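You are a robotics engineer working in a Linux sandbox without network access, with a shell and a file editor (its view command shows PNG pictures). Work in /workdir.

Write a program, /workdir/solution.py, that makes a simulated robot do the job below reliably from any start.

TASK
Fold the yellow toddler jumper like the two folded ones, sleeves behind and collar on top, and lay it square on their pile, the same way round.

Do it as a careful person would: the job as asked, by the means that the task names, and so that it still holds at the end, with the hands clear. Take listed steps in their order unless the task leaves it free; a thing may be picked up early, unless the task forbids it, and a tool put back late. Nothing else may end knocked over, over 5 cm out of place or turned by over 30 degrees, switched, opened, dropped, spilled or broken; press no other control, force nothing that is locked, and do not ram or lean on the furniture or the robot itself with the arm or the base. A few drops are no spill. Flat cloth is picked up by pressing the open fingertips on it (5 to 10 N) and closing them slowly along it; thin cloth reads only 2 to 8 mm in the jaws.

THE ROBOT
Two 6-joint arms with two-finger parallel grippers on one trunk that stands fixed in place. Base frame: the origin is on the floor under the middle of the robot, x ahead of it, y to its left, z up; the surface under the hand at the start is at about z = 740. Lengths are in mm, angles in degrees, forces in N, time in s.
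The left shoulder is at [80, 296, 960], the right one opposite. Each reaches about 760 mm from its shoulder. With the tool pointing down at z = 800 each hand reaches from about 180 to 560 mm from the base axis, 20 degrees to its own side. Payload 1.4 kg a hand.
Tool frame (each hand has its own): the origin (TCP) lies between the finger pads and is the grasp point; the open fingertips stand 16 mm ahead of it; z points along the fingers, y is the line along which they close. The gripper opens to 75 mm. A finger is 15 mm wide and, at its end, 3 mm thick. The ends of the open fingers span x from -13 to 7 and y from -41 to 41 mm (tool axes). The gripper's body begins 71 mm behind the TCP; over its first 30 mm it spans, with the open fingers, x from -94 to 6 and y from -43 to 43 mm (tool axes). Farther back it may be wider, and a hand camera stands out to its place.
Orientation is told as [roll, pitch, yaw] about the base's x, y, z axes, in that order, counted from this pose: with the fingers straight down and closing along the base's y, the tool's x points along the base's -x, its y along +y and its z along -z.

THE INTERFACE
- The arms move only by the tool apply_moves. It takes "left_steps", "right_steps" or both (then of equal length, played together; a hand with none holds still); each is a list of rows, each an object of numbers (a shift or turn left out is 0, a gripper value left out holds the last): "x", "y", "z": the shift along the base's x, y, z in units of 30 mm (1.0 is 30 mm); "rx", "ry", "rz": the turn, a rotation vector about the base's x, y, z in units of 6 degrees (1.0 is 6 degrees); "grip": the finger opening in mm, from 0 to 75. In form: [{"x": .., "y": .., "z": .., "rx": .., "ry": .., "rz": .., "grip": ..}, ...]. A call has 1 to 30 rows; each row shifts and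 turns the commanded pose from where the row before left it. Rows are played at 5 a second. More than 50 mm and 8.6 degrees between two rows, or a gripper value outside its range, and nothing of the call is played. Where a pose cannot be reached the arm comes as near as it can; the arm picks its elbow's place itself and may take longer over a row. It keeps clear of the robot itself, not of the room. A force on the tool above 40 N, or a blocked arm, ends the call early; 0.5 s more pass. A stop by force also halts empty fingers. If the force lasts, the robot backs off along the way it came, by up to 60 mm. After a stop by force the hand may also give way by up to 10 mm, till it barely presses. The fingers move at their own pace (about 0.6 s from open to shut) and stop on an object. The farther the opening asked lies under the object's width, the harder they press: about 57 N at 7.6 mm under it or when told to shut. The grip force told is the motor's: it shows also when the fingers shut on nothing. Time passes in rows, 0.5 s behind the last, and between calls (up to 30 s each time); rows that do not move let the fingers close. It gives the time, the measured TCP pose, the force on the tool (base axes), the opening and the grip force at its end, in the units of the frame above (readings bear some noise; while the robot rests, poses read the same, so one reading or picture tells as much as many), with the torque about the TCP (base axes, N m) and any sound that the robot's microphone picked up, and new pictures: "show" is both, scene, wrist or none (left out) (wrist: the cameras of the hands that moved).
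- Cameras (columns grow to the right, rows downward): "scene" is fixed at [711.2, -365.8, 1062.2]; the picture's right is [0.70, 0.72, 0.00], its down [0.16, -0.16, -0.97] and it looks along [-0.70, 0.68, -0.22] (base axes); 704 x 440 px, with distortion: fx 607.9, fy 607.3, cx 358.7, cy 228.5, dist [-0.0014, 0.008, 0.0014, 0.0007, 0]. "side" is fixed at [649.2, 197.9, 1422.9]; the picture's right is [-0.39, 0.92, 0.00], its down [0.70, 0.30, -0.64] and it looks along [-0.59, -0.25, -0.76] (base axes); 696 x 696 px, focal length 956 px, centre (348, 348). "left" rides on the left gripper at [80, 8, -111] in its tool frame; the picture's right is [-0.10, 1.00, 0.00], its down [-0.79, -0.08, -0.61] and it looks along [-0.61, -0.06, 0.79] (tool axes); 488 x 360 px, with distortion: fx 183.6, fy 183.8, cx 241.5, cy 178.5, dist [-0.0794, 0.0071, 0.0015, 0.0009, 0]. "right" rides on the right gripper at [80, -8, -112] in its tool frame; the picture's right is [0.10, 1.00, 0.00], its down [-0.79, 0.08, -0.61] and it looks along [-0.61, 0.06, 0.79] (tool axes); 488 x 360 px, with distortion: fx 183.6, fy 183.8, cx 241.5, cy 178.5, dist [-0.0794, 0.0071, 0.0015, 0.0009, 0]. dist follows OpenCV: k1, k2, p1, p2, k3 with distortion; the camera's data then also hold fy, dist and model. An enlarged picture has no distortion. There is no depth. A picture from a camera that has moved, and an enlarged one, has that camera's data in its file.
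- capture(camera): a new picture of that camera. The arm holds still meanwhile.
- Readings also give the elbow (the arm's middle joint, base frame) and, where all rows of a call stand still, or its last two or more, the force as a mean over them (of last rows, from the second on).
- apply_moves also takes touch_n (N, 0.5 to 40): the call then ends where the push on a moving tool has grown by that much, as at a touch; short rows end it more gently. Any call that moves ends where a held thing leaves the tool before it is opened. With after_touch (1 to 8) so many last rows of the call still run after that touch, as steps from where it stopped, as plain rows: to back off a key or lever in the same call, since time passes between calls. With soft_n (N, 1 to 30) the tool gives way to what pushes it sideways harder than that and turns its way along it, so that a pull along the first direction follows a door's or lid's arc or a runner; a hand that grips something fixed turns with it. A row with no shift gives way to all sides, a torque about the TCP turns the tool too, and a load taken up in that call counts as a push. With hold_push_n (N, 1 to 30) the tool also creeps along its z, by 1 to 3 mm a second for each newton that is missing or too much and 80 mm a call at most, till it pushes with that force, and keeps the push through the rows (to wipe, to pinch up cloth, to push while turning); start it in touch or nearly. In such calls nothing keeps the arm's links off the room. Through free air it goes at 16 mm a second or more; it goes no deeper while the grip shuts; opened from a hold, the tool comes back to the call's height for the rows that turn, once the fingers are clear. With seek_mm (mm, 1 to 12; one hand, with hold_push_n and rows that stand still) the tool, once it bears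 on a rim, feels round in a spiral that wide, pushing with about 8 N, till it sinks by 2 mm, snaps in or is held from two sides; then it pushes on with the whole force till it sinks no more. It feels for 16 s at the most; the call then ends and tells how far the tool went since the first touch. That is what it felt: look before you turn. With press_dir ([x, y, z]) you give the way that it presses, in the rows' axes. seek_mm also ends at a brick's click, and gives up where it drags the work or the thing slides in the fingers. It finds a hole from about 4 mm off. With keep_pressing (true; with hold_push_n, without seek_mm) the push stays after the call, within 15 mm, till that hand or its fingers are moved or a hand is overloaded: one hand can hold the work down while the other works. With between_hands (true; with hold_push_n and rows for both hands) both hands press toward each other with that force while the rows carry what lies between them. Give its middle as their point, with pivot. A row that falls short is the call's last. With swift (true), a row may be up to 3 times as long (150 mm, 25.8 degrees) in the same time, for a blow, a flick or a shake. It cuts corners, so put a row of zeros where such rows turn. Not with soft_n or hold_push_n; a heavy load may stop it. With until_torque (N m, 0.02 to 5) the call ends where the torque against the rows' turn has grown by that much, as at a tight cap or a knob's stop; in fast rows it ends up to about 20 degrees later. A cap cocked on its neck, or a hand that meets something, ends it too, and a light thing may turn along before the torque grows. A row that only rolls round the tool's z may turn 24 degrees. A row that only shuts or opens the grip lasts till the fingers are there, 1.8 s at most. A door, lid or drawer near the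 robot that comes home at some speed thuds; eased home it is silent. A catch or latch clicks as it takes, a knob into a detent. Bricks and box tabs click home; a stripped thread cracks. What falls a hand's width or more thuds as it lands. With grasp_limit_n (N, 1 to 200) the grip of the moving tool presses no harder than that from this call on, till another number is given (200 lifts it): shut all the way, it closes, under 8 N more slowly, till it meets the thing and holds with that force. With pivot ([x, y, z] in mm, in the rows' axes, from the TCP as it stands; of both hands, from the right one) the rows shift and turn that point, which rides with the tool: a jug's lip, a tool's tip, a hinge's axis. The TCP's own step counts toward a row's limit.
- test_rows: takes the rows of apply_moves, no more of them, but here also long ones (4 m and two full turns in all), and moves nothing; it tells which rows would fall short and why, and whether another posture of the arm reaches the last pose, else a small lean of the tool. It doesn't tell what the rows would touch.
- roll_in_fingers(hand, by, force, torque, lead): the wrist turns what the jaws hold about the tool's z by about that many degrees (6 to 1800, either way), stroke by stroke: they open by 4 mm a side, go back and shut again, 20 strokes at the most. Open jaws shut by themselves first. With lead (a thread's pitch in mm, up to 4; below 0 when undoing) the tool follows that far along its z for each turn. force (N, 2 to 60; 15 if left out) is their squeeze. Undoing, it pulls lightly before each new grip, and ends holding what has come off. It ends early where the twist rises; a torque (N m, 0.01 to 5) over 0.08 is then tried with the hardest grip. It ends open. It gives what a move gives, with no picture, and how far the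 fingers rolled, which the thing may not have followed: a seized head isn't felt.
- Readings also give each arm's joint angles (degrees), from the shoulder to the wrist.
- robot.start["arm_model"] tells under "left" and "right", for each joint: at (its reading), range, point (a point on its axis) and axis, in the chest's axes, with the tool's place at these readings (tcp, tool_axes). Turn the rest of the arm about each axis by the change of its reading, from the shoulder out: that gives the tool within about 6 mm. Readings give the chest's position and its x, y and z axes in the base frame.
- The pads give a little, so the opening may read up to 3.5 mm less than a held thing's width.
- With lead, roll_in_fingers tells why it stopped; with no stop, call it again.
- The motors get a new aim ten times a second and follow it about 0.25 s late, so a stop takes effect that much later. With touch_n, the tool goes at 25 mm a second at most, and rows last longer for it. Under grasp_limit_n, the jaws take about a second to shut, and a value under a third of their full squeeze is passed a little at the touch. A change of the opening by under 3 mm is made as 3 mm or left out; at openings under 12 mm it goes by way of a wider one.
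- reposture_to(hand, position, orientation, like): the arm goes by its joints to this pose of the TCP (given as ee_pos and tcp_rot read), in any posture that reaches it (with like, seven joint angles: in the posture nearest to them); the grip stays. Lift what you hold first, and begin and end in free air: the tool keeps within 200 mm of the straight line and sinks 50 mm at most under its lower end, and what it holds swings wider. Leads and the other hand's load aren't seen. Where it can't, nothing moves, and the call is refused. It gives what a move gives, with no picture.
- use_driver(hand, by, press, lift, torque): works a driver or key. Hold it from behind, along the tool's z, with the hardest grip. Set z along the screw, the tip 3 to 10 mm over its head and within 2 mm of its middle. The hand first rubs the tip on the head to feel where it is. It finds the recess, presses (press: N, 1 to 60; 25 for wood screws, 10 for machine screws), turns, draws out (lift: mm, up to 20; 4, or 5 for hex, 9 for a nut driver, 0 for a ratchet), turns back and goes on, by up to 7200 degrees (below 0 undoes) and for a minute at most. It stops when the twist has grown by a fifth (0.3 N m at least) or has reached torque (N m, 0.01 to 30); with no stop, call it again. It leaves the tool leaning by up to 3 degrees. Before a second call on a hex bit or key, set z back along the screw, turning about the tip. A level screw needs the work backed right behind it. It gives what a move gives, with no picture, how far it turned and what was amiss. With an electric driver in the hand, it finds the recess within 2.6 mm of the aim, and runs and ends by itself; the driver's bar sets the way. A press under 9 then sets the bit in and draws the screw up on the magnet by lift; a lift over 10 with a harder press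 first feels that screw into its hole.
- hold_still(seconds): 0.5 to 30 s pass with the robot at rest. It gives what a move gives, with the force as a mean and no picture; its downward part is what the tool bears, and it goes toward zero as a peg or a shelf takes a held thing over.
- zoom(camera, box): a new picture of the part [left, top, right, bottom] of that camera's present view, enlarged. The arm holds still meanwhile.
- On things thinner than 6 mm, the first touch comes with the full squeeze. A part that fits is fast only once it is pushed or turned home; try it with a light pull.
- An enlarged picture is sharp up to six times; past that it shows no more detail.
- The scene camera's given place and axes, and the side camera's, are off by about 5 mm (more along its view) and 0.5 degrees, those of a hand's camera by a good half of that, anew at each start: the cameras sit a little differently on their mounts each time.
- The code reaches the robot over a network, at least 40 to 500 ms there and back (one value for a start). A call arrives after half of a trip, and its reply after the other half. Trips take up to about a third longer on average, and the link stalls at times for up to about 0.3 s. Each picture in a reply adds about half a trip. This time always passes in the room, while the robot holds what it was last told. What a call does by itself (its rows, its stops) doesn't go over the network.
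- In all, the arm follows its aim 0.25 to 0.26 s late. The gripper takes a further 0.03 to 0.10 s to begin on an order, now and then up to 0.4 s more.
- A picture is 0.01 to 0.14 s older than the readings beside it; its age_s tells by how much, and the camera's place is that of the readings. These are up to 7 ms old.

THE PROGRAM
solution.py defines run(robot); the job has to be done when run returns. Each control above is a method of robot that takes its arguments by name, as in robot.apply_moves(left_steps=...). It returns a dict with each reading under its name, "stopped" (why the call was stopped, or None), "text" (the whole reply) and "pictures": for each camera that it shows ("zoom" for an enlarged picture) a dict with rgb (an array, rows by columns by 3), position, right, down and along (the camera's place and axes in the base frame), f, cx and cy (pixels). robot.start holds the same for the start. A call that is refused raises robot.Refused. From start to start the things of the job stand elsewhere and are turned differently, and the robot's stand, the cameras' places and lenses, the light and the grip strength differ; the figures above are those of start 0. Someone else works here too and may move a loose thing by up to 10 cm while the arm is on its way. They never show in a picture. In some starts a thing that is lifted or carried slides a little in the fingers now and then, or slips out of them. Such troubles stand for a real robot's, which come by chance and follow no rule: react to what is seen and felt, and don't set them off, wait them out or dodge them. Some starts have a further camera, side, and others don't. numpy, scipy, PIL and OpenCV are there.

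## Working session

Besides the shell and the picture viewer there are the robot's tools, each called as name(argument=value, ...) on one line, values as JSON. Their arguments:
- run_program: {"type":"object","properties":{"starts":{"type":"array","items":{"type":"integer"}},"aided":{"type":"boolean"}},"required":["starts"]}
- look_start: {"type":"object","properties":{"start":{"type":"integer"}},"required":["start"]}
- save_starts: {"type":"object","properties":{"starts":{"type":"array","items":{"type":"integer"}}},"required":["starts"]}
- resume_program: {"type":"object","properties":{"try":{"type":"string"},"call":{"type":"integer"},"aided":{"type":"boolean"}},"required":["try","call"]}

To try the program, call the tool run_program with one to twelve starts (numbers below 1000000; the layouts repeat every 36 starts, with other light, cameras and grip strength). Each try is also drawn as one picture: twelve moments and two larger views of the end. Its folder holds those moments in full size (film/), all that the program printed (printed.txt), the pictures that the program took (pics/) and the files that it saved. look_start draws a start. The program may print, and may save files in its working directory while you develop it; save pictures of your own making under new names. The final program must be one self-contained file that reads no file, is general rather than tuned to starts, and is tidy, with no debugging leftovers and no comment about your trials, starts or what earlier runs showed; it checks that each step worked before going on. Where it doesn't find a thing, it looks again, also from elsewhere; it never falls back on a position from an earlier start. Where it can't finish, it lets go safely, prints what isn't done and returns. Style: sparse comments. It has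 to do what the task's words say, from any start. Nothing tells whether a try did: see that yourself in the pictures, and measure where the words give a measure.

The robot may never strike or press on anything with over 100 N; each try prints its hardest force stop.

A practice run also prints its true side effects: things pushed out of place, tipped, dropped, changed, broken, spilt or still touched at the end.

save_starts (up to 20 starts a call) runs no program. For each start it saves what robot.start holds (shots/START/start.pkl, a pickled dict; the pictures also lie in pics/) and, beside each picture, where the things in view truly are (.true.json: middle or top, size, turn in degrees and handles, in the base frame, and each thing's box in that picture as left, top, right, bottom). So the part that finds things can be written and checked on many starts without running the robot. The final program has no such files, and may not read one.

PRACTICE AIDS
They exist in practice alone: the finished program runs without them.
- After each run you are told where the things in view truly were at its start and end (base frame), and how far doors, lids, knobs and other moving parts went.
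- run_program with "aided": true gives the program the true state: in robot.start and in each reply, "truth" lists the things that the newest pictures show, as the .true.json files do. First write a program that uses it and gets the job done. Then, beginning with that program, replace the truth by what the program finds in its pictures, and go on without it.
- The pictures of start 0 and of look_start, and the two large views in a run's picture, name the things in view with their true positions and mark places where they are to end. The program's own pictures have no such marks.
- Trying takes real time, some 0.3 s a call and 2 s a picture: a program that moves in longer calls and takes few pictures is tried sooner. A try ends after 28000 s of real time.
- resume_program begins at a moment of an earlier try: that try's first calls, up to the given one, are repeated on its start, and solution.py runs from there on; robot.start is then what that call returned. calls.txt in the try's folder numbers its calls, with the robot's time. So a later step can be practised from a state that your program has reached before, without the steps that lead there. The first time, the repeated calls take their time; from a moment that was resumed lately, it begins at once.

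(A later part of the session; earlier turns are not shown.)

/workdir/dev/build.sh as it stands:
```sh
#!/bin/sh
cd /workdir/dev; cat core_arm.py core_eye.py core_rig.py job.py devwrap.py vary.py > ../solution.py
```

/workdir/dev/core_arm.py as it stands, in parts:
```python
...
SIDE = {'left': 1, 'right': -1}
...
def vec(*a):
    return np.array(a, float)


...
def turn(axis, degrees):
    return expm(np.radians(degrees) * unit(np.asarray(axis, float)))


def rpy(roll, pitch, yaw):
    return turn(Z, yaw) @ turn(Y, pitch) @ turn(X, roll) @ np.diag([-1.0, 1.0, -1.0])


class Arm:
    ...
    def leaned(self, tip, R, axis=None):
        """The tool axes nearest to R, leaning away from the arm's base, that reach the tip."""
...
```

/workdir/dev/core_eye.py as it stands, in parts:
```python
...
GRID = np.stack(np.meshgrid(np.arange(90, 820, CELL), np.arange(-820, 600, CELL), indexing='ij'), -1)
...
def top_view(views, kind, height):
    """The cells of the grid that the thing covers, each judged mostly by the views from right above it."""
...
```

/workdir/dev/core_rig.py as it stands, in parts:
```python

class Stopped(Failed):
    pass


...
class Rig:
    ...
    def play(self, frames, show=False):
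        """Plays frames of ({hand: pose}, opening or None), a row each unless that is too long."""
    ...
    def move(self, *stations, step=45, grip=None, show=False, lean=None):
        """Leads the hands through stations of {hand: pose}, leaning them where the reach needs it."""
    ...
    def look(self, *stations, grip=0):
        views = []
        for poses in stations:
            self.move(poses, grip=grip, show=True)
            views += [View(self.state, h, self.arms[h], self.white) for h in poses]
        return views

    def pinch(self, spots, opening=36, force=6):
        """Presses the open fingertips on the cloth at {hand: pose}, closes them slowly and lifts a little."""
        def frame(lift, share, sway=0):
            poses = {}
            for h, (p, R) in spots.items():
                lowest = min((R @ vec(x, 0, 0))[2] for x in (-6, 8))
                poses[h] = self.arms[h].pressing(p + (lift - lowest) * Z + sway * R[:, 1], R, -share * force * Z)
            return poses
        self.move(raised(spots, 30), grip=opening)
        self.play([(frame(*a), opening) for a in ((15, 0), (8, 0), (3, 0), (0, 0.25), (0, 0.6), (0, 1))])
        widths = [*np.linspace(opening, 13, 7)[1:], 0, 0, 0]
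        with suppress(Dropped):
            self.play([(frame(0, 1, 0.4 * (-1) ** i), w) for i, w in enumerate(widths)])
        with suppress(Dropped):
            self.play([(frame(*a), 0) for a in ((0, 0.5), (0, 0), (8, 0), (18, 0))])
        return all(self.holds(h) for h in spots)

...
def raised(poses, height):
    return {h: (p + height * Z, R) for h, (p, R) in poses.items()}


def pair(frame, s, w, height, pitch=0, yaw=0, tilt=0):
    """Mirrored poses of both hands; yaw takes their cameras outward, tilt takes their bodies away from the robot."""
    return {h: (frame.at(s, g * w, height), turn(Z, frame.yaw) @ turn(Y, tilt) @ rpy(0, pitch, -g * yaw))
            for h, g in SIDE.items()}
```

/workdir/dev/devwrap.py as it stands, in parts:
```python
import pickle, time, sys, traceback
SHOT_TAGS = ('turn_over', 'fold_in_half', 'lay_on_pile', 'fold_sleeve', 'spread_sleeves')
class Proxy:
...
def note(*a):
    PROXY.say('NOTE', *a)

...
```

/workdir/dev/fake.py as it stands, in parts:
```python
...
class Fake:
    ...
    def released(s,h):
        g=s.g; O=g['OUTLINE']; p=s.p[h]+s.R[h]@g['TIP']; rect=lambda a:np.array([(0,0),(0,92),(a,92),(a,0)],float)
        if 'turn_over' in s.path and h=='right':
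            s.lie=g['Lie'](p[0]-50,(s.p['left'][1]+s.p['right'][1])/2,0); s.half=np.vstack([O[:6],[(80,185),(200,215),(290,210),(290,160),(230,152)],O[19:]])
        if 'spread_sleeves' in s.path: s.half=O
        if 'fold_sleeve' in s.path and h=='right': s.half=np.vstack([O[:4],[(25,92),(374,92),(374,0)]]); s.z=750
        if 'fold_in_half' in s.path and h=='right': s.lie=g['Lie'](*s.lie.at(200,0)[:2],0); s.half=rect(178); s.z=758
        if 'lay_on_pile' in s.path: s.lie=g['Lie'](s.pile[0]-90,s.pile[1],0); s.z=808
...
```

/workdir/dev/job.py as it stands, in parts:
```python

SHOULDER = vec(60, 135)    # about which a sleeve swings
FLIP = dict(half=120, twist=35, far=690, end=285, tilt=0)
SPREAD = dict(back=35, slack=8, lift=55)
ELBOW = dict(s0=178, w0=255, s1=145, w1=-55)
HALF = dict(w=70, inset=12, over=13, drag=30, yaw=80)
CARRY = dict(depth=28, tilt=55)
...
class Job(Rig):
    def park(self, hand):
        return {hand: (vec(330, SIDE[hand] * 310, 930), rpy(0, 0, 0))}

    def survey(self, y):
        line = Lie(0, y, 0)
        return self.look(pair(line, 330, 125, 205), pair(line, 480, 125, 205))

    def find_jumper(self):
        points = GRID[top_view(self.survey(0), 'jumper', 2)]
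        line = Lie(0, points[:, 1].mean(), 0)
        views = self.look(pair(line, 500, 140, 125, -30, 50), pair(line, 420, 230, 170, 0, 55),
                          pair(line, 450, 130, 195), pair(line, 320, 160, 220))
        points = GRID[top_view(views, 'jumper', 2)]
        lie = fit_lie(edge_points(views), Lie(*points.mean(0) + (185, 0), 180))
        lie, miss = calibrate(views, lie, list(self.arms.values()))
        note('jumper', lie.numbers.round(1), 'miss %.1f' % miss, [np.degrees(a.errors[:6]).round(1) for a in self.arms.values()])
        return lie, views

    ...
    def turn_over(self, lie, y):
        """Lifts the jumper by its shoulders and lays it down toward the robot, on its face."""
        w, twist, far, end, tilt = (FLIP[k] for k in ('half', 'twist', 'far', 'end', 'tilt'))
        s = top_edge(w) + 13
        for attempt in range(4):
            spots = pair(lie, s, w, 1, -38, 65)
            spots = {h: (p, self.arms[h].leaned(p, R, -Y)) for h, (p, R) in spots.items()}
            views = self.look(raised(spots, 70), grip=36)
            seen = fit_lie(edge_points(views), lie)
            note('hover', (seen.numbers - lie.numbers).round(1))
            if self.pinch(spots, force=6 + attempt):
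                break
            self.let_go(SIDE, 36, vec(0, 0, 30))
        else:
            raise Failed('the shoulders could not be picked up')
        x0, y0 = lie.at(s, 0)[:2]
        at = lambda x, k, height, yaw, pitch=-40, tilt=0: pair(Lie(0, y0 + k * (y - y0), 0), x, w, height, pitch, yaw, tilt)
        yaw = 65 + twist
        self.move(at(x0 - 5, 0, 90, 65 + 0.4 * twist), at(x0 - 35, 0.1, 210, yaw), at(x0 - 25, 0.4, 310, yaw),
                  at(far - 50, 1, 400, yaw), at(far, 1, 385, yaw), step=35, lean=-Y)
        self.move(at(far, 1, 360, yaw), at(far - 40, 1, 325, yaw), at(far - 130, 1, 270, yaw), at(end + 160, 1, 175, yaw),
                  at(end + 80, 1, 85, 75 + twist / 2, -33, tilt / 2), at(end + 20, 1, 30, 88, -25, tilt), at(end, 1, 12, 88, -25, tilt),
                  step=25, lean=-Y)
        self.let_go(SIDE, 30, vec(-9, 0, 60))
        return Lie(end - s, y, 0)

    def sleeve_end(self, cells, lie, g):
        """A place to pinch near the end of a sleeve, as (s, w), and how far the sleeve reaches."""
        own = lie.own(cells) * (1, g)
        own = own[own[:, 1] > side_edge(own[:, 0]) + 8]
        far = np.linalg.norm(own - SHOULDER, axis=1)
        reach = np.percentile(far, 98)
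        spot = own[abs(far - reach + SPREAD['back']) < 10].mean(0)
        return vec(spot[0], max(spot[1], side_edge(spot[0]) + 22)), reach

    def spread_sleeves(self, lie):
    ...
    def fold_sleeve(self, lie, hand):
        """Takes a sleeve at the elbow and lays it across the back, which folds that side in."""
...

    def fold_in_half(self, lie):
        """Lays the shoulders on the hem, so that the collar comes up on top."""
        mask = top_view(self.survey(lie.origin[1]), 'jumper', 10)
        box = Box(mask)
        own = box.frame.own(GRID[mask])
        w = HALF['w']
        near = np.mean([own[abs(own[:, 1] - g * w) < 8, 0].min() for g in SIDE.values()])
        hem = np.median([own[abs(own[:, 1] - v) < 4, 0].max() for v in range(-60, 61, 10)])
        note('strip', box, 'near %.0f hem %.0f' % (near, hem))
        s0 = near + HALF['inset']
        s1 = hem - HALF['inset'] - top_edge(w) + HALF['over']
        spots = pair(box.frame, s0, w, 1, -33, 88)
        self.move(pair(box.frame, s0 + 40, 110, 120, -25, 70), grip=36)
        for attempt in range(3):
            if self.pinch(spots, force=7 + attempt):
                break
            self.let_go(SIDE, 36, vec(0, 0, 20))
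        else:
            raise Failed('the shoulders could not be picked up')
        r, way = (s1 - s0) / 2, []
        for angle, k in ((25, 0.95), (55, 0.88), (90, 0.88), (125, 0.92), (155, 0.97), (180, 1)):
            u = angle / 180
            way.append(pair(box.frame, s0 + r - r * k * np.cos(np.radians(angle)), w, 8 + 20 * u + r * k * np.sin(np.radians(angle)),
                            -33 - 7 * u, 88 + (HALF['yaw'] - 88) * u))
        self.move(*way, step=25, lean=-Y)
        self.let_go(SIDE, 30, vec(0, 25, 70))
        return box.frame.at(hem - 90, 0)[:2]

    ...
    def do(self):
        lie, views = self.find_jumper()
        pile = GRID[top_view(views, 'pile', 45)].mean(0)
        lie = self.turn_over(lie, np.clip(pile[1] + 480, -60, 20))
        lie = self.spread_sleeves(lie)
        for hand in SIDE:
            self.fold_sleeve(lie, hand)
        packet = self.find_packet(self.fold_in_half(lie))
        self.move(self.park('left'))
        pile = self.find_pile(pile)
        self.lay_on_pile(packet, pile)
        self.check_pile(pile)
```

```bash
cd /workdir/runs; for s in 0 1 2 4 7; do grep 'pinch apply' 012_start$s/log.txt | awk '{print $4, $6}' | tr '\n' ' ' | cut -c1-400; echo; done; cat 012_start7/calls.txt | sed -n 8,14p | cut -c1-300; grep -h -B1 -A3 'pinch' 011_start8/log.txt | cut -c1-160 | head -20
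```

```text
t=15.8 32 t=17.6 57 t=25.5 182 t=27.0 208 t=50.9 490 

t=17.4 30 t=19.4 47 t=27.8 180 t=29.4 210 t=54.2 440 t=56.2 453 t=64.7 512 t=66.2 523 t=80.0 566 t=81.9 573 t=90.4 632 t=92.0 644 t=103.1 687 t=105.0 695 t=108.1 713 t=109.6 722 t=125.2 781 t=127.2 791 t=135.5 847 t=137.1 861 t=140.3 870 t=142.4 881 t=150.9 944 t=152.9 961 t=156.1 970 t=158.2 979 t=165.8 1025 t=167.3 1036 

t=19.3 31 t=21.4 47 t=29.9 194 t=31.5 228 t=59.4 468 

t=17.3 29 t=19.2 48 t=27.4 192 t=28.9 221 

t=15.3 28 t=17.1 43 t=24.9 157 t=26.3 180 t=49.2 408 t=51.0 421 t=63.8 530 t=65.2 543 t=77.5 592 t=79.2 600 t=83.4 633 t=84.8 645 t=94.7 692 t=96.5 700 t=104.0 752 t=105.3 763 t=119.3 819 t=121.0 828 t=128.4 881 t=129.8 896 

8 15.3 s apply_moves
9 17.1 s apply_moves
10 24.9 s apply_moves
11 26.3 s apply_moves
12 30.5 s apply_moves
13 30.6 s capture
14 30.7 s capture
```

```bash
cd /workdir; grep -n -A22 'def pinch' dev/old_core_rig.py; ls runs | sed 's/_start.*//' | uniq -c; sed -n 1,40p runs/011_start8/log.txt | cut -c1-150 | grep -v '^    [lr]' ; sed -n 1,60p runs/012_start7/log.txt | grep '|' | head
```

```text
71:    def pinch(self, spots, opening=36, force=6):
72-        """Presses the open fingertips on the cloth at {hand: pose} and closes them slowly."""
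73-        def frame(lift, share, sway=0):
74-            poses = {}
75-            for h, (p, R) in spots.items():
76-                lowest = min((R @ vec(x, 0, 0))[2] for x in (-6, 8))
77-                poses[h] = self.arms[h].pressing(p + (lift - lowest) * Z + sway * R[:, 1], R, -share * force * Z)
78-            return poses
79-        self.move(grip=opening, **{h: (p + 30 * Z, R) for h, (p, R) in spots.items()})
80-        self.play([(frame(*a), opening) for a in ((15, 0), (8, 0), (3, 0), (0, 0.25), (0, 0.6), (0, 1))])
81-        self.play([(frame(0, 1, 0.4 * (-1) ** i), w) for i, w in enumerate([*np.linspace(opening, 0, 9)[1:], 0, 0])])
82-        self.play([(frame(*a), 0) for a in ((0, 0.5), (0, 0), (8, 0), (18, 0))])
83-        self.goal.update({h: self.aim[h] for h in spots})
      1 002
      1 004
      1 005
      1 006
      4 008
     12 009
     12 010
     12 011
     12 012
#1 sleeve apply_moves t=1.7 real 1 
#2 sleeve apply_moves t=2.8 real 2 
#3 sleeve apply_moves t=4.7 real 10 
#4 sleeve apply_moves t=13.1 real 155 
#5 sleeve apply_moves t=14.6 real 180 
#6 sleeve apply_moves t=18.5 real 242 
#7 sleeve apply_moves t=19.9 real 257 
#8 sleeve apply_moves t=21.2 real 266 
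#9 sleeve apply_moves t=23.9 real 268 
#10 sleeve apply_moves t=25.0 real 271 
#11 sleeve apply_moves t=26.9 real 282 
#12 sleeve apply_moves t=35.1 real 392 
#13 sleeve apply_moves t=36.7 real 411 
#14 sleeve apply_moves t=40.6 real 459 
#15 sleeve apply_moves t=41.9 real 473 
#16 sleeve apply_moves t=43.2 real 484 
#17 sleeves apply_moves t=45.1 real 486 
#18 sleeves apply_moves t=46.7 real 489 
```

```bash
cd /workdir/dev; python3 - <<'E'
s=open('core_rig.py').read()
old=s[s.index("        widths = [*np.linspace"):s.index("        with suppress(Dropped):\n            self.play([(frame(*a), 0)")]
new='''        widths, sway = [*np.linspace(opening, 13, PINCH['rows'])[1:], *[0] * PINCH['shut']], PINCH['sway']
        with suppress(Dropped):
            self.play([(frame(0, 1, sway * (-1) ** i), w) for i, w in enumerate(widths)])
'''
s=s.replace(old,new).replace("class Stopped(Failed):","PINCH = dict(rows=3, shut=2, sway=0)\n\n\nclass Stopped(Failed):")
s=s.replace('''        def frame(lift, share, sway=0):
            poses = {}''','''        spots = {h: (p, self.arms[h].leaned(p, R, -Y)) for h, (p, R) in spots.items()}

        def frame(lift, share, sway=0):
            poses = {}''').replace("self.move(raised(spots, 30), grip=opening)","self.move(raised(spots, 30), grip=opening, lean=-Y)")
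open('core_rig.py','w').write(s)

s=open('job.py').read()
s=s.replace('''SHOULDER = vec(60, 135)    # about which a sleeve swings
FLIP = dict(half=120, twist=35, far=690, end=285, tilt=0)
SPREAD = dict(back=35, slack=8, lift=55)
ELBOW = dict(s0=178, w0=255, s1=145, w1=-55)
''','''FOLD = 92
FLIP = dict(half=108, twist=25, far=690, end=285, tilt=0, path='straight')
SIDES = dict(order=(110, -18, -18), opening=32, bite=11, roll=20, repairs=1)
''')
old=s[s.index("        views = self.look(pair(line, 500"):s.index("        points = GRID[top_view(views, 'jumper', 2)]\n        lie = fit_lie")]
s=s.replace(old,'''        views += self.look(*[pair(line, *a) for a in ((270, 125, 160, -35, 0), (280, 200, 100, 10, -30), (400, 200, 100, -30, 45),
                                                      (400, 170, 100, 0, 90), (540, 125, 150, -40, 90), (600, 120, 110, -40, 0))])
''')
s=s.replace("        points = GRID[top_view(self.survey(0), 'jumper', 2)]\n","        views = self.survey(0)[::-1]\n        points = GRID[top_view(views, 'jumper', 2)]\n")
old=s[s.index("        self.move(at(x0 - 5, 0, 90"):s.index("        self.move(at(far, 1, 360")]
new='''        near = max(x0 - 300, 260)
        way = {'straight': ((x0 - 5, 90), (x0 - 35, 210), (x0 - 25, 310), (x0 - 10, 390)),
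               'near': ((x0 - 30, 90), (x0 - 130, 180), (near, 220), (near, 310), (near + 30, 390)),
               'far': ((x0 + 20, 90), (min(x0 + 80, far), 200), (min(x0 + 120, far), 300), (min(x0 + 120, far), 390))}[FLIP['path']]
        self.move(*[at(x, 0, z, 65 + twist * min(1, z / 200)) for x, z in way], step=35, lean=-Y)
        self.move(at(far - 40, 1, 400, yaw), at(far, 1, 385, yaw), step=35, lean=-Y)
'''
s=s.replace(old,new)
old=s[s.index("    def sleeve_end"):s.index("    def fold_in_half")]
new='''    def turn_in(self, lie, edges):
        """Takes the jumper's edge at {hand: (s, w)} and turns it over like a page, about the line of the side fold."""
        opening, bite, roll = SIDES['opening'], SIDES['bite'], SIDES['roll']

        def pose(h, w, height, roll=0):
            return lie.at(edges[h][0], SIDE[h] * w, height), turn(Z, lie.yaw) @ turn(X, SIDE[h] * roll) @ rpy(0, 0, 0)
        spots = {h: pose(h, w - bite, 1) for h, (s, w) in edges.items()}
        self.move({**self.park('left'), **self.park('right'), **raised(spots, 80)}, grip=opening, lean=-Y)
        self.pinch(spots, opening)
        note('turn in', {h: (np.round(e), self.state[h + '_grip_width']) for h, e in edges.items()})
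        self.move({h: pose(h, w - bite - 10, 14, -roll * (h == 'right' and len(edges) > 1)) for h, (s, w) in edges.items()}, lean=-Y)
        for h, (s, edge) in edges.items():
            held = edge - bite - opening / 2
            last = 2 * FOLD + 7 - held - 8 * s / 374
            middle, r = (held + last) / 2, (held - last) / 2
            way = [{h: pose(h, middle + r * k * np.cos(np.radians(a)), 14 + r * k * np.sin(np.radians(a)), roll * a / 180)}
                   for a, k in ((25, 0.95), (55, 0.88), (90, 0.85), (125, 0.88), (155, 0.95), (180, 1))]
            self.move(*way, step=20, lean=-Y)
            self.move({h: pose(h, last - 2, 16, roll)}, grip=opening, lean=-Y)
            self.move({h: pose(h, last - 20, 20, roll)}, {h: pose(h, last - 45, 32, roll)}, {h: pose(h, last - 40, 90, 0)},
                      {h: pose(h, 200, 170, 0)}, step=30, lean=-Y)

    def fold_sides(self, lie):
        for s in (*SIDES['order'], *[None] * SIDES['repairs']):
            own, edges = lie.own(GRID[top_view(self.survey(lie.origin[1]), 'jumper', 6)]), {}
            for h, g in SIDE.items():
                out = own[g * own[:, 1] > FOLD + 10] * (1, g)
                if len(out) < 40:
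                    continue
                at = out[out[:, 1] > out[:, 1].max() - 6, 0].mean() if s is None else s if s > 0 else np.percentile(out[:, 0], 99) + s
                near = out[abs(out[:, 0] - at) < 7, 1]
                if len(near) and near.max() > FOLD + 18:
                    edges[h] = at, near.max()
            if edges:
                self.turn_in(lie, edges)
        self.survey(lie.origin[1])

'''
s=s.replace(old,new)
s=s.replace('''        lie = self.spread_sleeves(lie)
        for hand in SIDE:
            self.fold_sleeve(lie, hand)
''','''        self.fold_sides(lie)
        if STOP == 'sides':
            return
''').replace("FOLD = 92\n","FOLD = 92\nSTOP = 'sides'\n")
s=s.replace("return self.look(pair(line, 330, 125, 205), pair(line, 480, 125, 205))","return self.look(*sorted((pair(line, x, 125, 205) for x in (330, 480)), key=lambda p: abs(p['left'][0][0] - self.aim['left'][0][0])))")
s=s.replace("self.survey(0)[::-1]","self.survey(0)")
open('job.py','w').write(s)
s=open('devwrap.py').read()
s=s.replace("'fold_sleeve', 'spread_sleeves')","'turn_in')")
open('devwrap.py','w').write(s)
s=open('fake.py').read()
s=s.replace("if 'spread_sleeves' in s.path: s.half=O\n        if 'fold_sleeve' in s.path and h=='right': s.half","if 'turn_in' in s.path and h=='right' and p[0]>500: s.half")
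open('fake.py','w').write(s)
E
cat > vary.py <<'E'

def vary(start):
    if start is None: return
    k = start % 12
    FLIP.update(path=('straight', 'near', 'far')[k % 3], twist=(30, 30, 0)[k % 3])
    SIDES.update(order=((110, -18, -18), (160, -18, -18), (-18, 120, -18), (220, -18, 100))[k // 3])
    if k % 2: PINCH.update(rows=6, shut=4, sway=1.0)
    note('variant', FLIP, SIDES, PINCH)
E
./build.sh; V=1 python3 fake.py 0 1 2 3 4 10 2>&1 | cut -c1-220
```

```text
NOTE variant {'half': 108, 'twist': 30, 'far': 690, 'end': 285, 'tilt': 0, 'path': 'straight'} {'order': (110, -18, -18), 'opening': 32, 'bite': 11, 'roll': 20, 'repairs': 1} {'rows': 3, 'shut': 2, 'sway': 0}
NOTE jumper [546.4  99.9 180. ] miss 0.3 [array([ 0.1,  0.2, -0.4,  0.4, -0. ,  0. ]), array([ 0.1,  0.1, -0.4,  0.5, -0. ,  0.1])]
NOTE hover [0.6 0.2 0. ]
NOTE turn in {'left': (array([110., 196.]), 4), 'right': (array([110., 196.]), 4)}
NOTE turn in {'left': (array([331., 134.]), 4), 'right': (array([331., 134.]), 4)}
NOTE variant {'half': 108, 'twist': 30, 'far': 690, 'end': 285, 'tilt': 0, 'path': 'near'} {'order': (110, -18, -18), 'opening': 32, 'bite': 11, 'roll': 20, 'repairs': 1} {'rows': 6, 'shut': 4, 'sway': 1.0}
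NOTE jumper [629.2   1.  180. ] miss 0.3 [array([ 0.1,  0. , -0.3,  0.3,  0. ,  0. ]), array([ 0.1,  0. , -0.3,  0.3, -0. ,  0. ])]
NOTE hover [0.6 0.  0. ]
NOTE turn in {'left': (array([110., 196.]), 4), 'right': (array([110., 194.]), 4)}
NOTE turn in {'left': (array([331., 134.]), 4), 'right': (array([331., 134.]), 4)}
NOTE variant {'half': 108, 'twist': 0, 'far': 690, 'end': 285, 'tilt': 0, 'path': 'far'} {'order': (110, -18, -18), 'opening': 32, 'bite': 11, 'roll': 20, 'repairs': 1} {'rows': 3, 'shut': 2, 'sway': 0}
NOTE jumper [617.2  74.8 180. ] miss 0.3 [array([ 0.1,  0. , -0.3,  0.3,  0. ,  0. ]), array([ 0.1,  0. , -0.3,  0.4, -0. ,  0. ])]
NOTE hover [0.6 0.5 0.1]
NOTE turn in {'left': (array([110., 194.]), 4), 'right': (array([110., 196.]), 4)}
NOTE turn in {'left': (array([332., 134.]), 4), 'right': (array([331., 134.]), 4)}
NOTE variant {'half': 108, 'twist': 30, 'far': 690, 'end': 285, 'tilt': 0, 'path': 'straight'} {'order': (160, -18, -18), 'opening': 32, 'bite': 11, 'roll': 20, 'repairs': 1} {'rows': 6, 'shut': 4, 'sway': 1.0}
NOTE jumper [653.3 -47.6 180.1] miss 0.3 [array([ 0. ,  0. , -0.3,  0.4, -0. ,  0. ]), array([ 0.1,  0. , -0.3,  0.3,  0. ,  0. ])]
NOTE hover [ 0.4 -0.1 -0. ]
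NOTE turn in {'left': (array([160., 208.]), 4), 'right': (array([160., 206.]), 4)}
NOTE turn in {'left': (array([331., 134.]), 4), 'right': (array([331., 134.]), 4)}
NOTE variant {'half': 108, 'twist': 30, 'far': 690, 'end': 285, 'tilt': 0, 'path': 'near'} {'order': (160, -18, -18), 'opening': 32, 'bite': 11, 'roll': 20, 'repairs': 1} {'rows': 3, 'shut': 2, 'sway': 0}
NOTE jumper [628.2  -4.  180. ] miss 0.3 [array([ 0.1,  0. , -0.2,  0.3,  0. ,  0. ]), array([ 0.1,  0. , -0.3,  0.3, -0. ,  0. ])]
NOTE hover [ 0.6 -0.2 -0. ]
NOTE turn in {'left': (array([160., 208.]), 4), 'right': (array([160., 206.]), 4)}
NOTE turn in {'left': (array([331., 134.]), 4), 'right': (array([331., 134.]), 4)}
NOTE variant {'half': 108, 'twist': 30, 'far': 690, 'end': 285, 'tilt': 0, 'path': 'near'} {'order': (220, -18, 100), 'opening': 32, 'bite': 11, 'roll': 20, 'repairs': 1} {'rows': 3, 'shut': 2, 'sway': 0}
NOTE jumper [650.3 -49.7 180. ] miss 0.3 [array([ 0.1,  0. , -0.3,  0.4, -0. ,  0. ]), array([ 0.1,  0. , -0.3,  0.3,  0. ,  0. ])]
NOTE hover [ 0.5 -0.1 -0. ]
NOTE turn in {'left': (array([220., 212.]), 4), 'right': (array([220., 212.]), 4)}
NOTE turn in {'left': (array([333., 134.]), 4), 'right': (array([331., 134.]), 4)}
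start 0
  time 111 calls 53
start 1
  time 118 calls 53
start 2
  time 111 calls 53
start 3
  time 119 calls 53
start 4
  time 118 calls 53
start 10
  camera low ['fold_sides', 'turn_in'] left [ 320. -127.  774.]
  camera low ['fold_sides', 'turn_in'] left [ 320. -140.  765.]
  time 119 calls 53
```

```bash
cd /workdir/dev; python3 - <<'E'
s=open('job.py').read()
s=s.replace("self.move(*way, step=20, lean=-Y)\n            self.move({h: pose(h, last - 2, 16, roll)}, grip=opening, lean=-Y)","self.move(*way, step=20)\n            self.move({h: pose(h, last - 2, 16, roll)}, grip=opening)")
s=s.replace("{h: pose(h, 200, 170, 0)}, step=30, lean=-Y)","{h: pose(h, 200, 170, 0)}, step=30)")
open('job.py','w').write(s)
E
./build.sh; python3 fake.py 0 1 2 3 4 5 6 7 8 9 10 11 2>&1 | cut -c1-220
```

```text
start 0
  time 110 calls 53
start 1
  time 115 calls 53
start 2
  time 110 calls 53
start 3
  time 117 calls 53
start 4
  time 116 calls 53
start 5
  time 116 calls 53
start 6
  time 85 calls 41
start 7
  time 89 calls 41
start 8
  time 84 calls 41
start 9
  time 117 calls 53
start 10
  time 116 calls 53
start 11
  time 116 calls 53
```

run_program(starts=[0,1,2,3,4,5,6,7,8,9,10,11])

```text
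start 0: the program ran to its end; ended at 5 s after 3 calls; force stops 0; side effects: none; picture: runs/013_start0/film.png
truly, at the start (base frame, mm): yellow toddler jumper middle [359.0, 101.0, 742.0], its own corners (two of the hem, then the upper outer ends) [[259.0, 454.0, 746.0], [257.0, -252.0, 746.0], [500.0, -64.0, 741.0], [501.0, 265.0, 741.0]], the middle of its top edge [542.0, 100.0, 742.0], 100% lying open; folded toddler jumper middle [302.0, -454.0, 778.0], turned -89.0 degrees; folded toddler jumper middle [296.0, -447.0, 753.0], turned -91.0 degrees
truly, at the end (base frame, mm): yellow toddler jumper middle [359.0, 101.0, 742.0], its own corners (two of the hem, then the upper outer ends) [[259.0, 454.0, 746.0], [257.0, -252.0, 746.0], [500.0, -64.0, 741.0], [501.0, 265.0, 741.0]], the middle of its top edge [542.0, 100.0, 742.0], 100% lying open
FAILED 3 Stopped('out of reach') ['find_jumper', 'look', 'move', 'play']

start 1: the program ran to its end; ended at 38 s after 16 calls; force stops 0; side effects: wren jumper is still touched; picture: runs/013_start1/film.png
truly, at the start (base frame, mm): yellow toddler jumper middle [442.0, 12.0, 742.0], its own corners (two of the hem, then the upper outer ends) [[362.0, 371.0, 746.0], [320.0, -334.0, 746.0], [574.0, -160.0, 741.0], [593.0, 168.0, 741.0]], the middle of its top edge [625.0, 1.0, 742.0], 100% lying open; folded toddler jumper middle [352.0, -554.0, 778.0], turned -89.0 degrees; folded toddler jumper middle [346.0, -547.0, 753.0], turned -91.0 degrees
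truly, at the end (base frame, mm): yellow toddler jumper middle [306.0, 19.0, 934.0], its own corners (two of the hem, then the upper outer ends) [[314.0, 165.0, 776.0], [278.0, -102.0, 773.0], [323.0, -118.0, 1066.0], [325.0, 128.0, 1077.0]], the middle of its top edge [344.0, 11.0, 1082.0], 14% lying open
FAILED 16 Stopped('out of reach') ['turn_over', 'move', 'play']

start 2: the program ran to its end; ended at 229 s after 117 calls; force stops 0; side effects: none; picture: runs/013_start2/film.png
truly, at the start (base frame, mm): yellow toddler jumper middle [430.0, 66.0, 742.0], its own corners (two of the hem, then the upper outer ends) [[313.0, 414.0, 746.0], [346.0, -291.0, 746.0], [579.0, -91.0, 741.0], [564.0, 237.0, 741.0]], the middle of its top edge [613.0, 75.0, 742.0], 100% lying open
truly, at the end (base frame, mm): yellow toddler jumper middle [434.0, -7.0, 749.0], its own corners (two of the hem, then the upper outer ends) [[547.0, 24.0, 749.0], [564.0, -101.0, 746.0], [314.0, -51.0, 754.0], [324.0, 50.0, 746.0]], the middle of its top edge [261.0, -16.0, 757.0], 52% lying open; folded toddler jumper middle [352.0, -504.0, 778.0], turned -89.0 degrees; folded toddler jumper middle [346.0, -497.0, 753.0], turned -91.0 degrees

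start 3: the program ran to its end; ended at 161 s after 103 calls; force stops 0; side effects: none; picture: runs/013_start3/film.png
truly, at the start (base frame, mm): yellow toddler jumper middle [466.0, -47.0, 742.0], its own corners (two of the hem, then the upper outer ends) [[368.0, 307.0, 746.0], [363.0, -399.0, 746.0], [606.0, -212.0, 741.0], [609.0, 116.0, 741.0]], the middle of its top edge [649.0, -48.0, 742.0], 100% lying open; folded toddler jumper middle [352.0, -604.0, 778.0], turned -89.0 degrees; folded toddler jumper middle [346.0, -597.0, 753.0], turned -91.0 degrees
truly, at the end (base frame, mm): yellow toddler jumper middle [434.0, -49.0, 750.0], its own corners (two of the hem, then the upper outer ends) [[530.0, 46.0, 756.0], [502.0, -76.0, 758.0], [319.0, -91.0, 759.0], [322.0, 13.0, 745.0]], the middle of its top edge [258.0, -48.0, 751.0], 49% lying open

start 4: the program ran to its end; ended at 164 s after 90 calls; force stops 0; side effects: none; picture: runs/013_start4/film.png
truly, at the start (base frame, mm): yellow toddler jumper middle [441.0, 1.0, 742.0], its own corners (two of the hem, then the upper outer ends) [[350.0, 357.0, 746.0], [330.0, -349.0, 746.0], [578.0, -167.0, 741.0], [587.0, 161.0, 741.0]], the middle of its top edge [624.0, -4.0, 742.0], 100% lying open
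truly, at the end (base frame, mm): yellow toddler jumper middle [445.0, -53.0, 749.0], its own corners (two of the hem, then the upper outer ends) [[581.0, -34.0, 755.0], [541.0, -90.0, 753.0], [325.0, -132.0, 745.0], [318.0, 25.0, 745.0]], the middle of its top edge [254.0, -53.0, 742.0], 49% lying open; folded toddler jumper middle [352.0, -554.0, 778.0], turned -89.0 degrees; folded toddler jumper middle [346.0, -547.0, 753.0], turned -91.0 degrees

start 5: the program ran to its end; ended at 167 s after 117 calls; force stops 0; side effects: none; picture: runs/013_start5/film.png
truly, at the start (base frame, mm): yellow toddler jumper middle [380.0, 68.0, 742.0], its own corners (two of the hem, then the upper outer ends) [[299.0, 426.0, 746.0], [260.0, -279.0, 746.0], [512.0, -104.0, 741.0], [531.0, 224.0, 741.0]], the middle of its top edge [563.0, 58.0, 742.0], 100% lying open; folded toddler jumper middle [302.0, -504.0, 778.0], turned -89.0 degrees; folded toddler jumper middle [296.0, -497.0, 753.0], turned -91.0 degrees
truly, at the end (base frame, mm): yellow toddler jumper middle [449.0, -5.0, 749.0], its own corners (two of the hem, then the upper outer ends) [[594.0, 84.0, 752.0], [596.0, -88.0, 751.0], [321.0, -77.0, 768.0], [317.0, 42.0, 756.0]], the middle of its top edge [264.0, -13.0, 742.0], 52% lying open; folded toddler jumper middle [302.0, -504.0, 778.0], turned -89.0 degrees; folded toddler jumper middle [296.0, -497.0, 753.0], turned -91.0 degrees

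start 6: the program ran to its end; ended at 230 s after 110 calls; force stops 0; side effects: none; picture: runs/013_start6/film.png
truly, at the start (base frame, mm): yellow toddler jumper middle [463.0, -100.0, 742.0], its own corners (two of the hem, then the upper outer ends) [[362.0, 253.0, 746.0], [362.0, -453.0, 746.0], [605.0, -265.0, 741.0], [605.0, 64.0, 741.0]], the middle of its top edge [646.0, -100.0, 742.0], 100% lying open; folded toddler jumper middle [402.0, -604.0, 778.0], turned -89.0 degrees; folded toddler jumper middle [396.0, -597.0, 753.0], turned -91.0 degrees
truly, at the end (base frame, mm): yellow toddler jumper middle [453.0, -49.0, 748.0], its own corners (two of the hem, then the upper outer ends) [[593.0, 44.0, 745.0], [594.0, -76.0, 749.0], [332.0, -141.0, 745.0], [336.0, 76.0, 742.0]], the middle of its top edge [270.0, -53.0, 742.0], 56% lying open

start 7: the program ran to its end; ended at 161 s after 119 calls; force stops 0; side effects: none; picture: runs/013_start7/film.png
truly, at the start (base frame, mm): yellow toddler jumper middle [413.0, 50.0, 742.0], its own corners (two of the hem, then the upper outer ends) [[312.0, 403.0, 746.0], [312.0, -303.0, 746.0], [555.0, -115.0, 741.0], [555.0, 214.0, 741.0]], the middle of its top edge [596.0, 50.0, 742.0], 100% lying open
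truly, at the end (base frame, mm): yellow toddler jumper middle [431.0, 23.0, 749.0], its own corners (two of the hem, then the upper outer ends) [[585.0, 36.0, 755.0], [577.0, -11.0, 752.0], [322.0, -52.0, 745.0], [318.0, 97.0, 745.0]], the middle of its top edge [242.0, 24.0, 749.0], 50% lying open; folded toddler jumper middle [352.0, -454.0, 778.0], turned -89.0 degrees; folded toddler jumper middle [346.0, -447.0, 753.0], turned -91.0 degrees

start 8: the program ran to its end; ended at 208 s after 117 calls; force stops 0; side effects: none; picture: runs/013_start8/film.png
truly, at the start (base frame, mm): yellow toddler jumper middle [413.0, 0.0, 742.0], its own corners (two of the hem, then the upper outer ends) [[312.0, 353.0, 746.0], [312.0, -353.0, 746.0], [555.0, -165.0, 741.0], [555.0, 164.0, 741.0]], the middle of its top edge [596.0, 0.0, 742.0], 100% lying open; folded toddler jumper middle [352.0, -504.0, 778.0], turned -89.0 degrees; folded toddler jumper middle [346.0, -497.0, 753.0], turned -91.0 degrees
truly, at the end (base frame, mm): yellow toddler jumper middle [448.0, -6.0, 751.0], its own corners (two of the hem, then the upper outer ends) [[574.0, 70.0, 755.0], [582.0, -110.0, 747.0], [328.0, -52.0, 760.0], [322.0, 38.0, 759.0]], the middle of its top edge [269.0, -5.0, 742.0], 52% lying open; folded toddler jumper middle [352.0, -504.0, 778.0], turned -89.0 degrees; folded toddler jumper middle [346.0, -497.0, 753.0], turned -91.0 degrees

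start 9: the program ran to its end; ended at 6 s after 3 calls; force stops 0; side effects: none; picture: runs/013_start9/film.png
truly, at the start (base frame, mm): yellow toddler jumper middle [363.0, -100.0, 742.0], its own corners (two of the hem, then the upper outer ends) [[262.0, 253.0, 746.0], [262.0, -453.0, 746.0], [505.0, -264.0, 741.0], [505.0, 64.0, 741.0]], the middle of its top edge [546.0, -100.0, 742.0], 100% lying open; folded toddler jumper middle [302.0, -604.0, 778.0], turned -89.0 degrees; folded toddler jumper middle [296.0, -597.0, 753.0], turned -91.0 degrees
truly, at the end (base frame, mm): yellow toddler jumper middle [363.0, -100.0, 742.0], its own corners (two of the hem, then the upper outer ends) [[262.0, 253.0, 746.0], [262.0, -453.0, 746.0], [505.0, -264.0, 741.0], [505.0, 64.0, 741.0]], the middle of its top edge [546.0, -100.0, 742.0], 100% lying open; folded toddler jumper middle [302.0, -604.0, 778.0], turned -89.0 degrees; folded toddler jumper middle [296.0, -597.0, 753.0], turned -91.0 degrees
FAILED 3 Stopped('out of reach') ['find_jumper', 'look', 'move', 'play']

start 10: the program ran to its end; ended at 179 s after 99 calls; force stops 0; side effects: none; picture: runs/013_start10/film.png
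truly, at the start (base frame, mm): yellow toddler jumper middle [463.0, -50.0, 742.0], its own corners (two of the hem, then the upper outer ends) [[362.0, 303.0, 746.0], [362.0, -403.0, 746.0], [605.0, -215.0, 741.0], [605.0, 114.0, 741.0]], the middle of its top edge [646.0, -50.0, 742.0], 100% lying open; folded toddler jumper middle [402.0, -554.0, 778.0], turned -89.0 degrees; folded toddler jumper middle [396.0, -547.0, 753.0], turned -91.0 degrees
truly, at the end (base frame, mm): yellow toddler jumper middle [440.0, -52.0, 749.0], its own corners (two of the hem, then the upper outer ends) [[491.0, 5.0, 763.0], [521.0, -96.0, 759.0], [323.0, -131.0, 745.0], [332.0, 30.0, 745.0]], the middle of its top edge [253.0, -45.0, 744.0], 53% lying open; folded toddler jumper middle [402.0, -554.0, 778.0], turned -89.0 degrees; folded toddler jumper middle [396.0, -547.0, 753.0], turned -91.0 degrees

start 11: the program ran to its end; ended at 152 s after 88 calls; force stops 0; side effects: none; picture: runs/013_start11/film.png
truly, at the start (base frame, mm): yellow toddler jumper middle [363.0, 50.0, 742.0], its own corners (two of the hem, then the upper outer ends) [[262.0, 403.0, 746.0], [262.0, -303.0, 746.0], [505.0, -114.0, 741.0], [505.0, 214.0, 741.0]], the middle of its top edge [546.0, 50.0, 742.0], 100% lying open; folded toddler jumper middle [302.0, -454.0, 778.0], turned -89.0 degrees; folded toddler jumper middle [296.0, -447.0, 753.0], turned -91.0 degrees
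truly, at the end (base frame, mm): yellow toddler jumper middle [442.0, 13.0, 749.0], its own corners (two of the hem, then the upper outer ends) [[587.0, 94.0, 749.0], [552.0, -94.0, 756.0], [333.0, -60.0, 777.0], [330.0, 91.0, 771.0]], the middle of its top edge [257.0, 12.0, 742.0], 53% lying open; folded toddler jumper middle [302.0, -454.0, 778.0], turned -89.0 degrees; folded toddler jumper middle [296.0, -447.0, 753.0], turned -91.0 degrees
```

```bash
cd /workdir/dev; grep -h '|' ../runs/013_start{0,1,9}/log.txt | cut -c1-330 | sort | uniq | head; for s in 2 3 4 5 6 7 8 10 11; do echo "== $s"; grep NOTE ../runs/013_start$s/log.txt | grep -v variant| sed 's/array//g; s/NOTE//' | cut -c1-150; tail -n 8 ../runs/013_start$s/log.txt | grep real | tail -1; done; python3 tv.py 013 2,3,4,5,6 fold_sides 230 1.2 6
```

```text
    | left hand out of reach, approached as far as the arm can: row 6 (row 6: the arm would meet the robot's body; short by 6.0 mm and 1.0 degrees)
    | right hand out of reach, approached as far as the arm can: row 17 (row 17: joint 4 at its end (1 is at the shoulder); short by 11.0 mm and 1.0 degrees)
    | right hand out of reach, approached as far as the arm can: row 6 (row 6: the arm would meet the robot's body; short by 4.0 mm and 0.0 degrees)
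== 2
 jumper [615.   64.1 181.4] miss 0.8 [([ 1.5, -0.2,  0. , -0.7,  0.2, -1.8]), ([-1.2, -0.3,  1. ,  0.7, -0.6,  1.8])]
 hover [3.4 0.8 0.3]
 turn in {'left': (([110., 178.]), 3.1), 'right': (([110., 184.]), 2.2)}
 turn in {'left': (([308., 114.]), 2.5), 'right': (([319., 120.]), 4.2)}
 turn in {'left': (([309., 116.]), 3.4), 'right': (([289., 122.]), 5.0)}
 turn in {'left': (([285., 188.]), 4.8), 'right': (([199., 112.]), 4.5)}
#117 fold_sides/survey/look apply_moves t=228.5 real 1633 
== 3
 jumper [647.4 -54.2 179. ] miss 0.8 [([ 0.5, -0.5,  0.5,  0.1, -0.2,  1.9]), ([-0.2,  0.1,  0.1,  1.7,  0.4,  0.1])]
 hover [ 3.3 -1.7 -0.4]
 turn in {'left': (([160., 190.]), 2.3), 'right': (([160., 192.]), 2.6)}
 turn in {'left': (([321., 128.]), 4.1)}
 turn in {'left': (([281., 128.]), 4.3), 'right': (([247., 170.]), 2.3)}
 turn in {'left': (([165., 112.]), 4.9)}
#103 fold_sides/survey/look apply_moves t=160.8 real 1176 
== 4
 jumper [6.249e+02 1.000e-01 1.789e+02] miss 0.7 [([-0.4,  0.1,  0. ,  1.6,  0.3,  2.1]), ([ 0.7,  0. , -0.2,  0.1, -0.7, -3.5])]
 hover [ 1.7  1.7 -0.1]
 turn in {'left': (([160., 176.]), 4.2), 'right': (([160., 172.]), 3.8)}
 turn in {'left': (([329., 136.]), 3.8), 'right': (([293., 172.]), 4.0)}
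 turn in {'left': (([329., 124.]), 3.4)}
#90 fold_sides/survey/look apply_moves t=164.1 real 1297 
== 5
 jumper [560.3  51.8 175.8] miss 0.8 [([ 1.1,  0.4, -0.7,  1.2, -0. , -0.3]), ([-1.2,  0.9, -1.2,  3.9, -1.4,  0.6])]
 hover [2.1 1.4 0.3]
 turn in {'left': (([160., 175.]), 3.8), 'right': (([160., 167.]), 3.6)}
 turn in {'left': (([329., 119.]), 5.2), 'right': (([323., 127.]), 4.2)}
 turn in {'left': (([331., 117.]), 5.0), 'right': (([281., 111.]), 4.4)}
 turn in {'left': (([293., 115.]), 4.8), 'right': (([273., 117.]), 5.0)}
#117 fold_sides/survey/look apply_moves t=167.1 real 1395 
== 6
 jumper [ 639.3 -110.9  178.8] miss 1.0 [([ 2. ,  0.1, -0.5,  1.1,  2.2, -1.6]), ([-0.2,  0.3, -0.3,  3.6,  1.4,  0.8])]
 hover [ 1.8 -2.2 -0.2]
 turn in {'left': (([311., 146.]), 4.0), 'right': (([327., 170.]), 3.6)}
 turn in {'left': (([120., 138.]), 4.3), 'right': (([120., 130.]), 4.3)}
 turn in {'right': (([293., 122.]), 4.0)}
 turn in {'left': (([215., 134.]), 4.0), 'right': (([198., 136.]), 2.2)}
#110 fold_sides/survey/look apply_moves t=229.6 real 1570 
== 7
 jumper [605.2  53.6 180.8] miss 0.8 [([-1.7,  0.6, -0.8,  0.3, -3.2,  1.5]), ([ 1.1, -0.2, -0.1, -2.2,  1.5, -2.3])]
 hover [ 2.7 -1.3  0.2]
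 turn in {'left': (([331., 154.]), 3.8), 'right': (([329., 160.]), 3.5)}
 turn in {'left': (([120., 136.]), 4.3), 'right': (([120., 136.]), 3.8)}
 turn in {'left': (([309., 132.]), 3.8), 'right': (([287., 112.]), 2.4)}
 turn in {'left': (([212., 144.]), 2.4), 'right': (([178., 134.]), 4.3)}
#119 fold_sides/survey/look apply_moves t=160.6 real 1380 
== 8
 jumper [595.5   3.4 180.3] miss 0.8 [([-0.6,  0.3,  0. ,  1.3, -1. ,  1.5]), ([-0.1,  0.3,  0.1,  0.7, -1.6,  0.3])]
 hover [ 3.1 -0.3 -0.4]
 turn in {'left': (([325., 138.]), 4.7), 'right': (([321., 142.]), 2.2)}
 turn in {'left': (([120., 166.]), 4.0), 'right': (([120., 164.]), 3.6)}
 turn in {'left': (([335., 118.]), 3.6), 'right': (([309., 122.]), 4.3)}
 turn in {'left': (([275., 148.]), 3.6), 'right': (([257., 128.]), 4.0)}
#117 fold_sides/survey/look apply_moves t=207.6 real 1542 
== 10
 jumper [648.3 -67.6 178.3] miss 0.9 [([ 1.1,  0.1, -0.2, -1.4, -1.8, -1.3]), ([-1.6,  1.2, -1.5,  3.5, -0.1, -1.2])]
 hover [ 2.8  0.3 -0.3]
 turn in {'left': (([220., 182.]), 3.2), 'right': (([220., 172.]), 3.4)}
 turn in {'left': (([323., 138.]), 3.8), 'right': (([327., 114.]), 3.8)}
 turn in {'left': (([177., 118.]), 4.0), 'right': (([274., 148.]), 3.8)}
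#99 fold_sides/survey/look apply_moves t=178.8 real 1446 
== 11
 jumper [543.9  53.2 180. ] miss 0.7 [([-0.3,  0.3, -0.4,  2.4, -0.8, -1.3]), ([ 0.3,  0.9, -0.6,  1.6, -1.2,  2.7])]
 hover [ 1.9 -4.7 -1. ]
 turn in {'left': (([220., 184.]), 3.3), 'right': (([220., 178.]), 3.6)}
 turn in {'left': (([100., 128.]), 2.3), 'right': (([100., 126.]), 4.0)}
 turn in {'right': (([ 80., 132.]), 2.3)}
#88 fold_sides/survey/look apply_moves t=151.9 real 1071 
```

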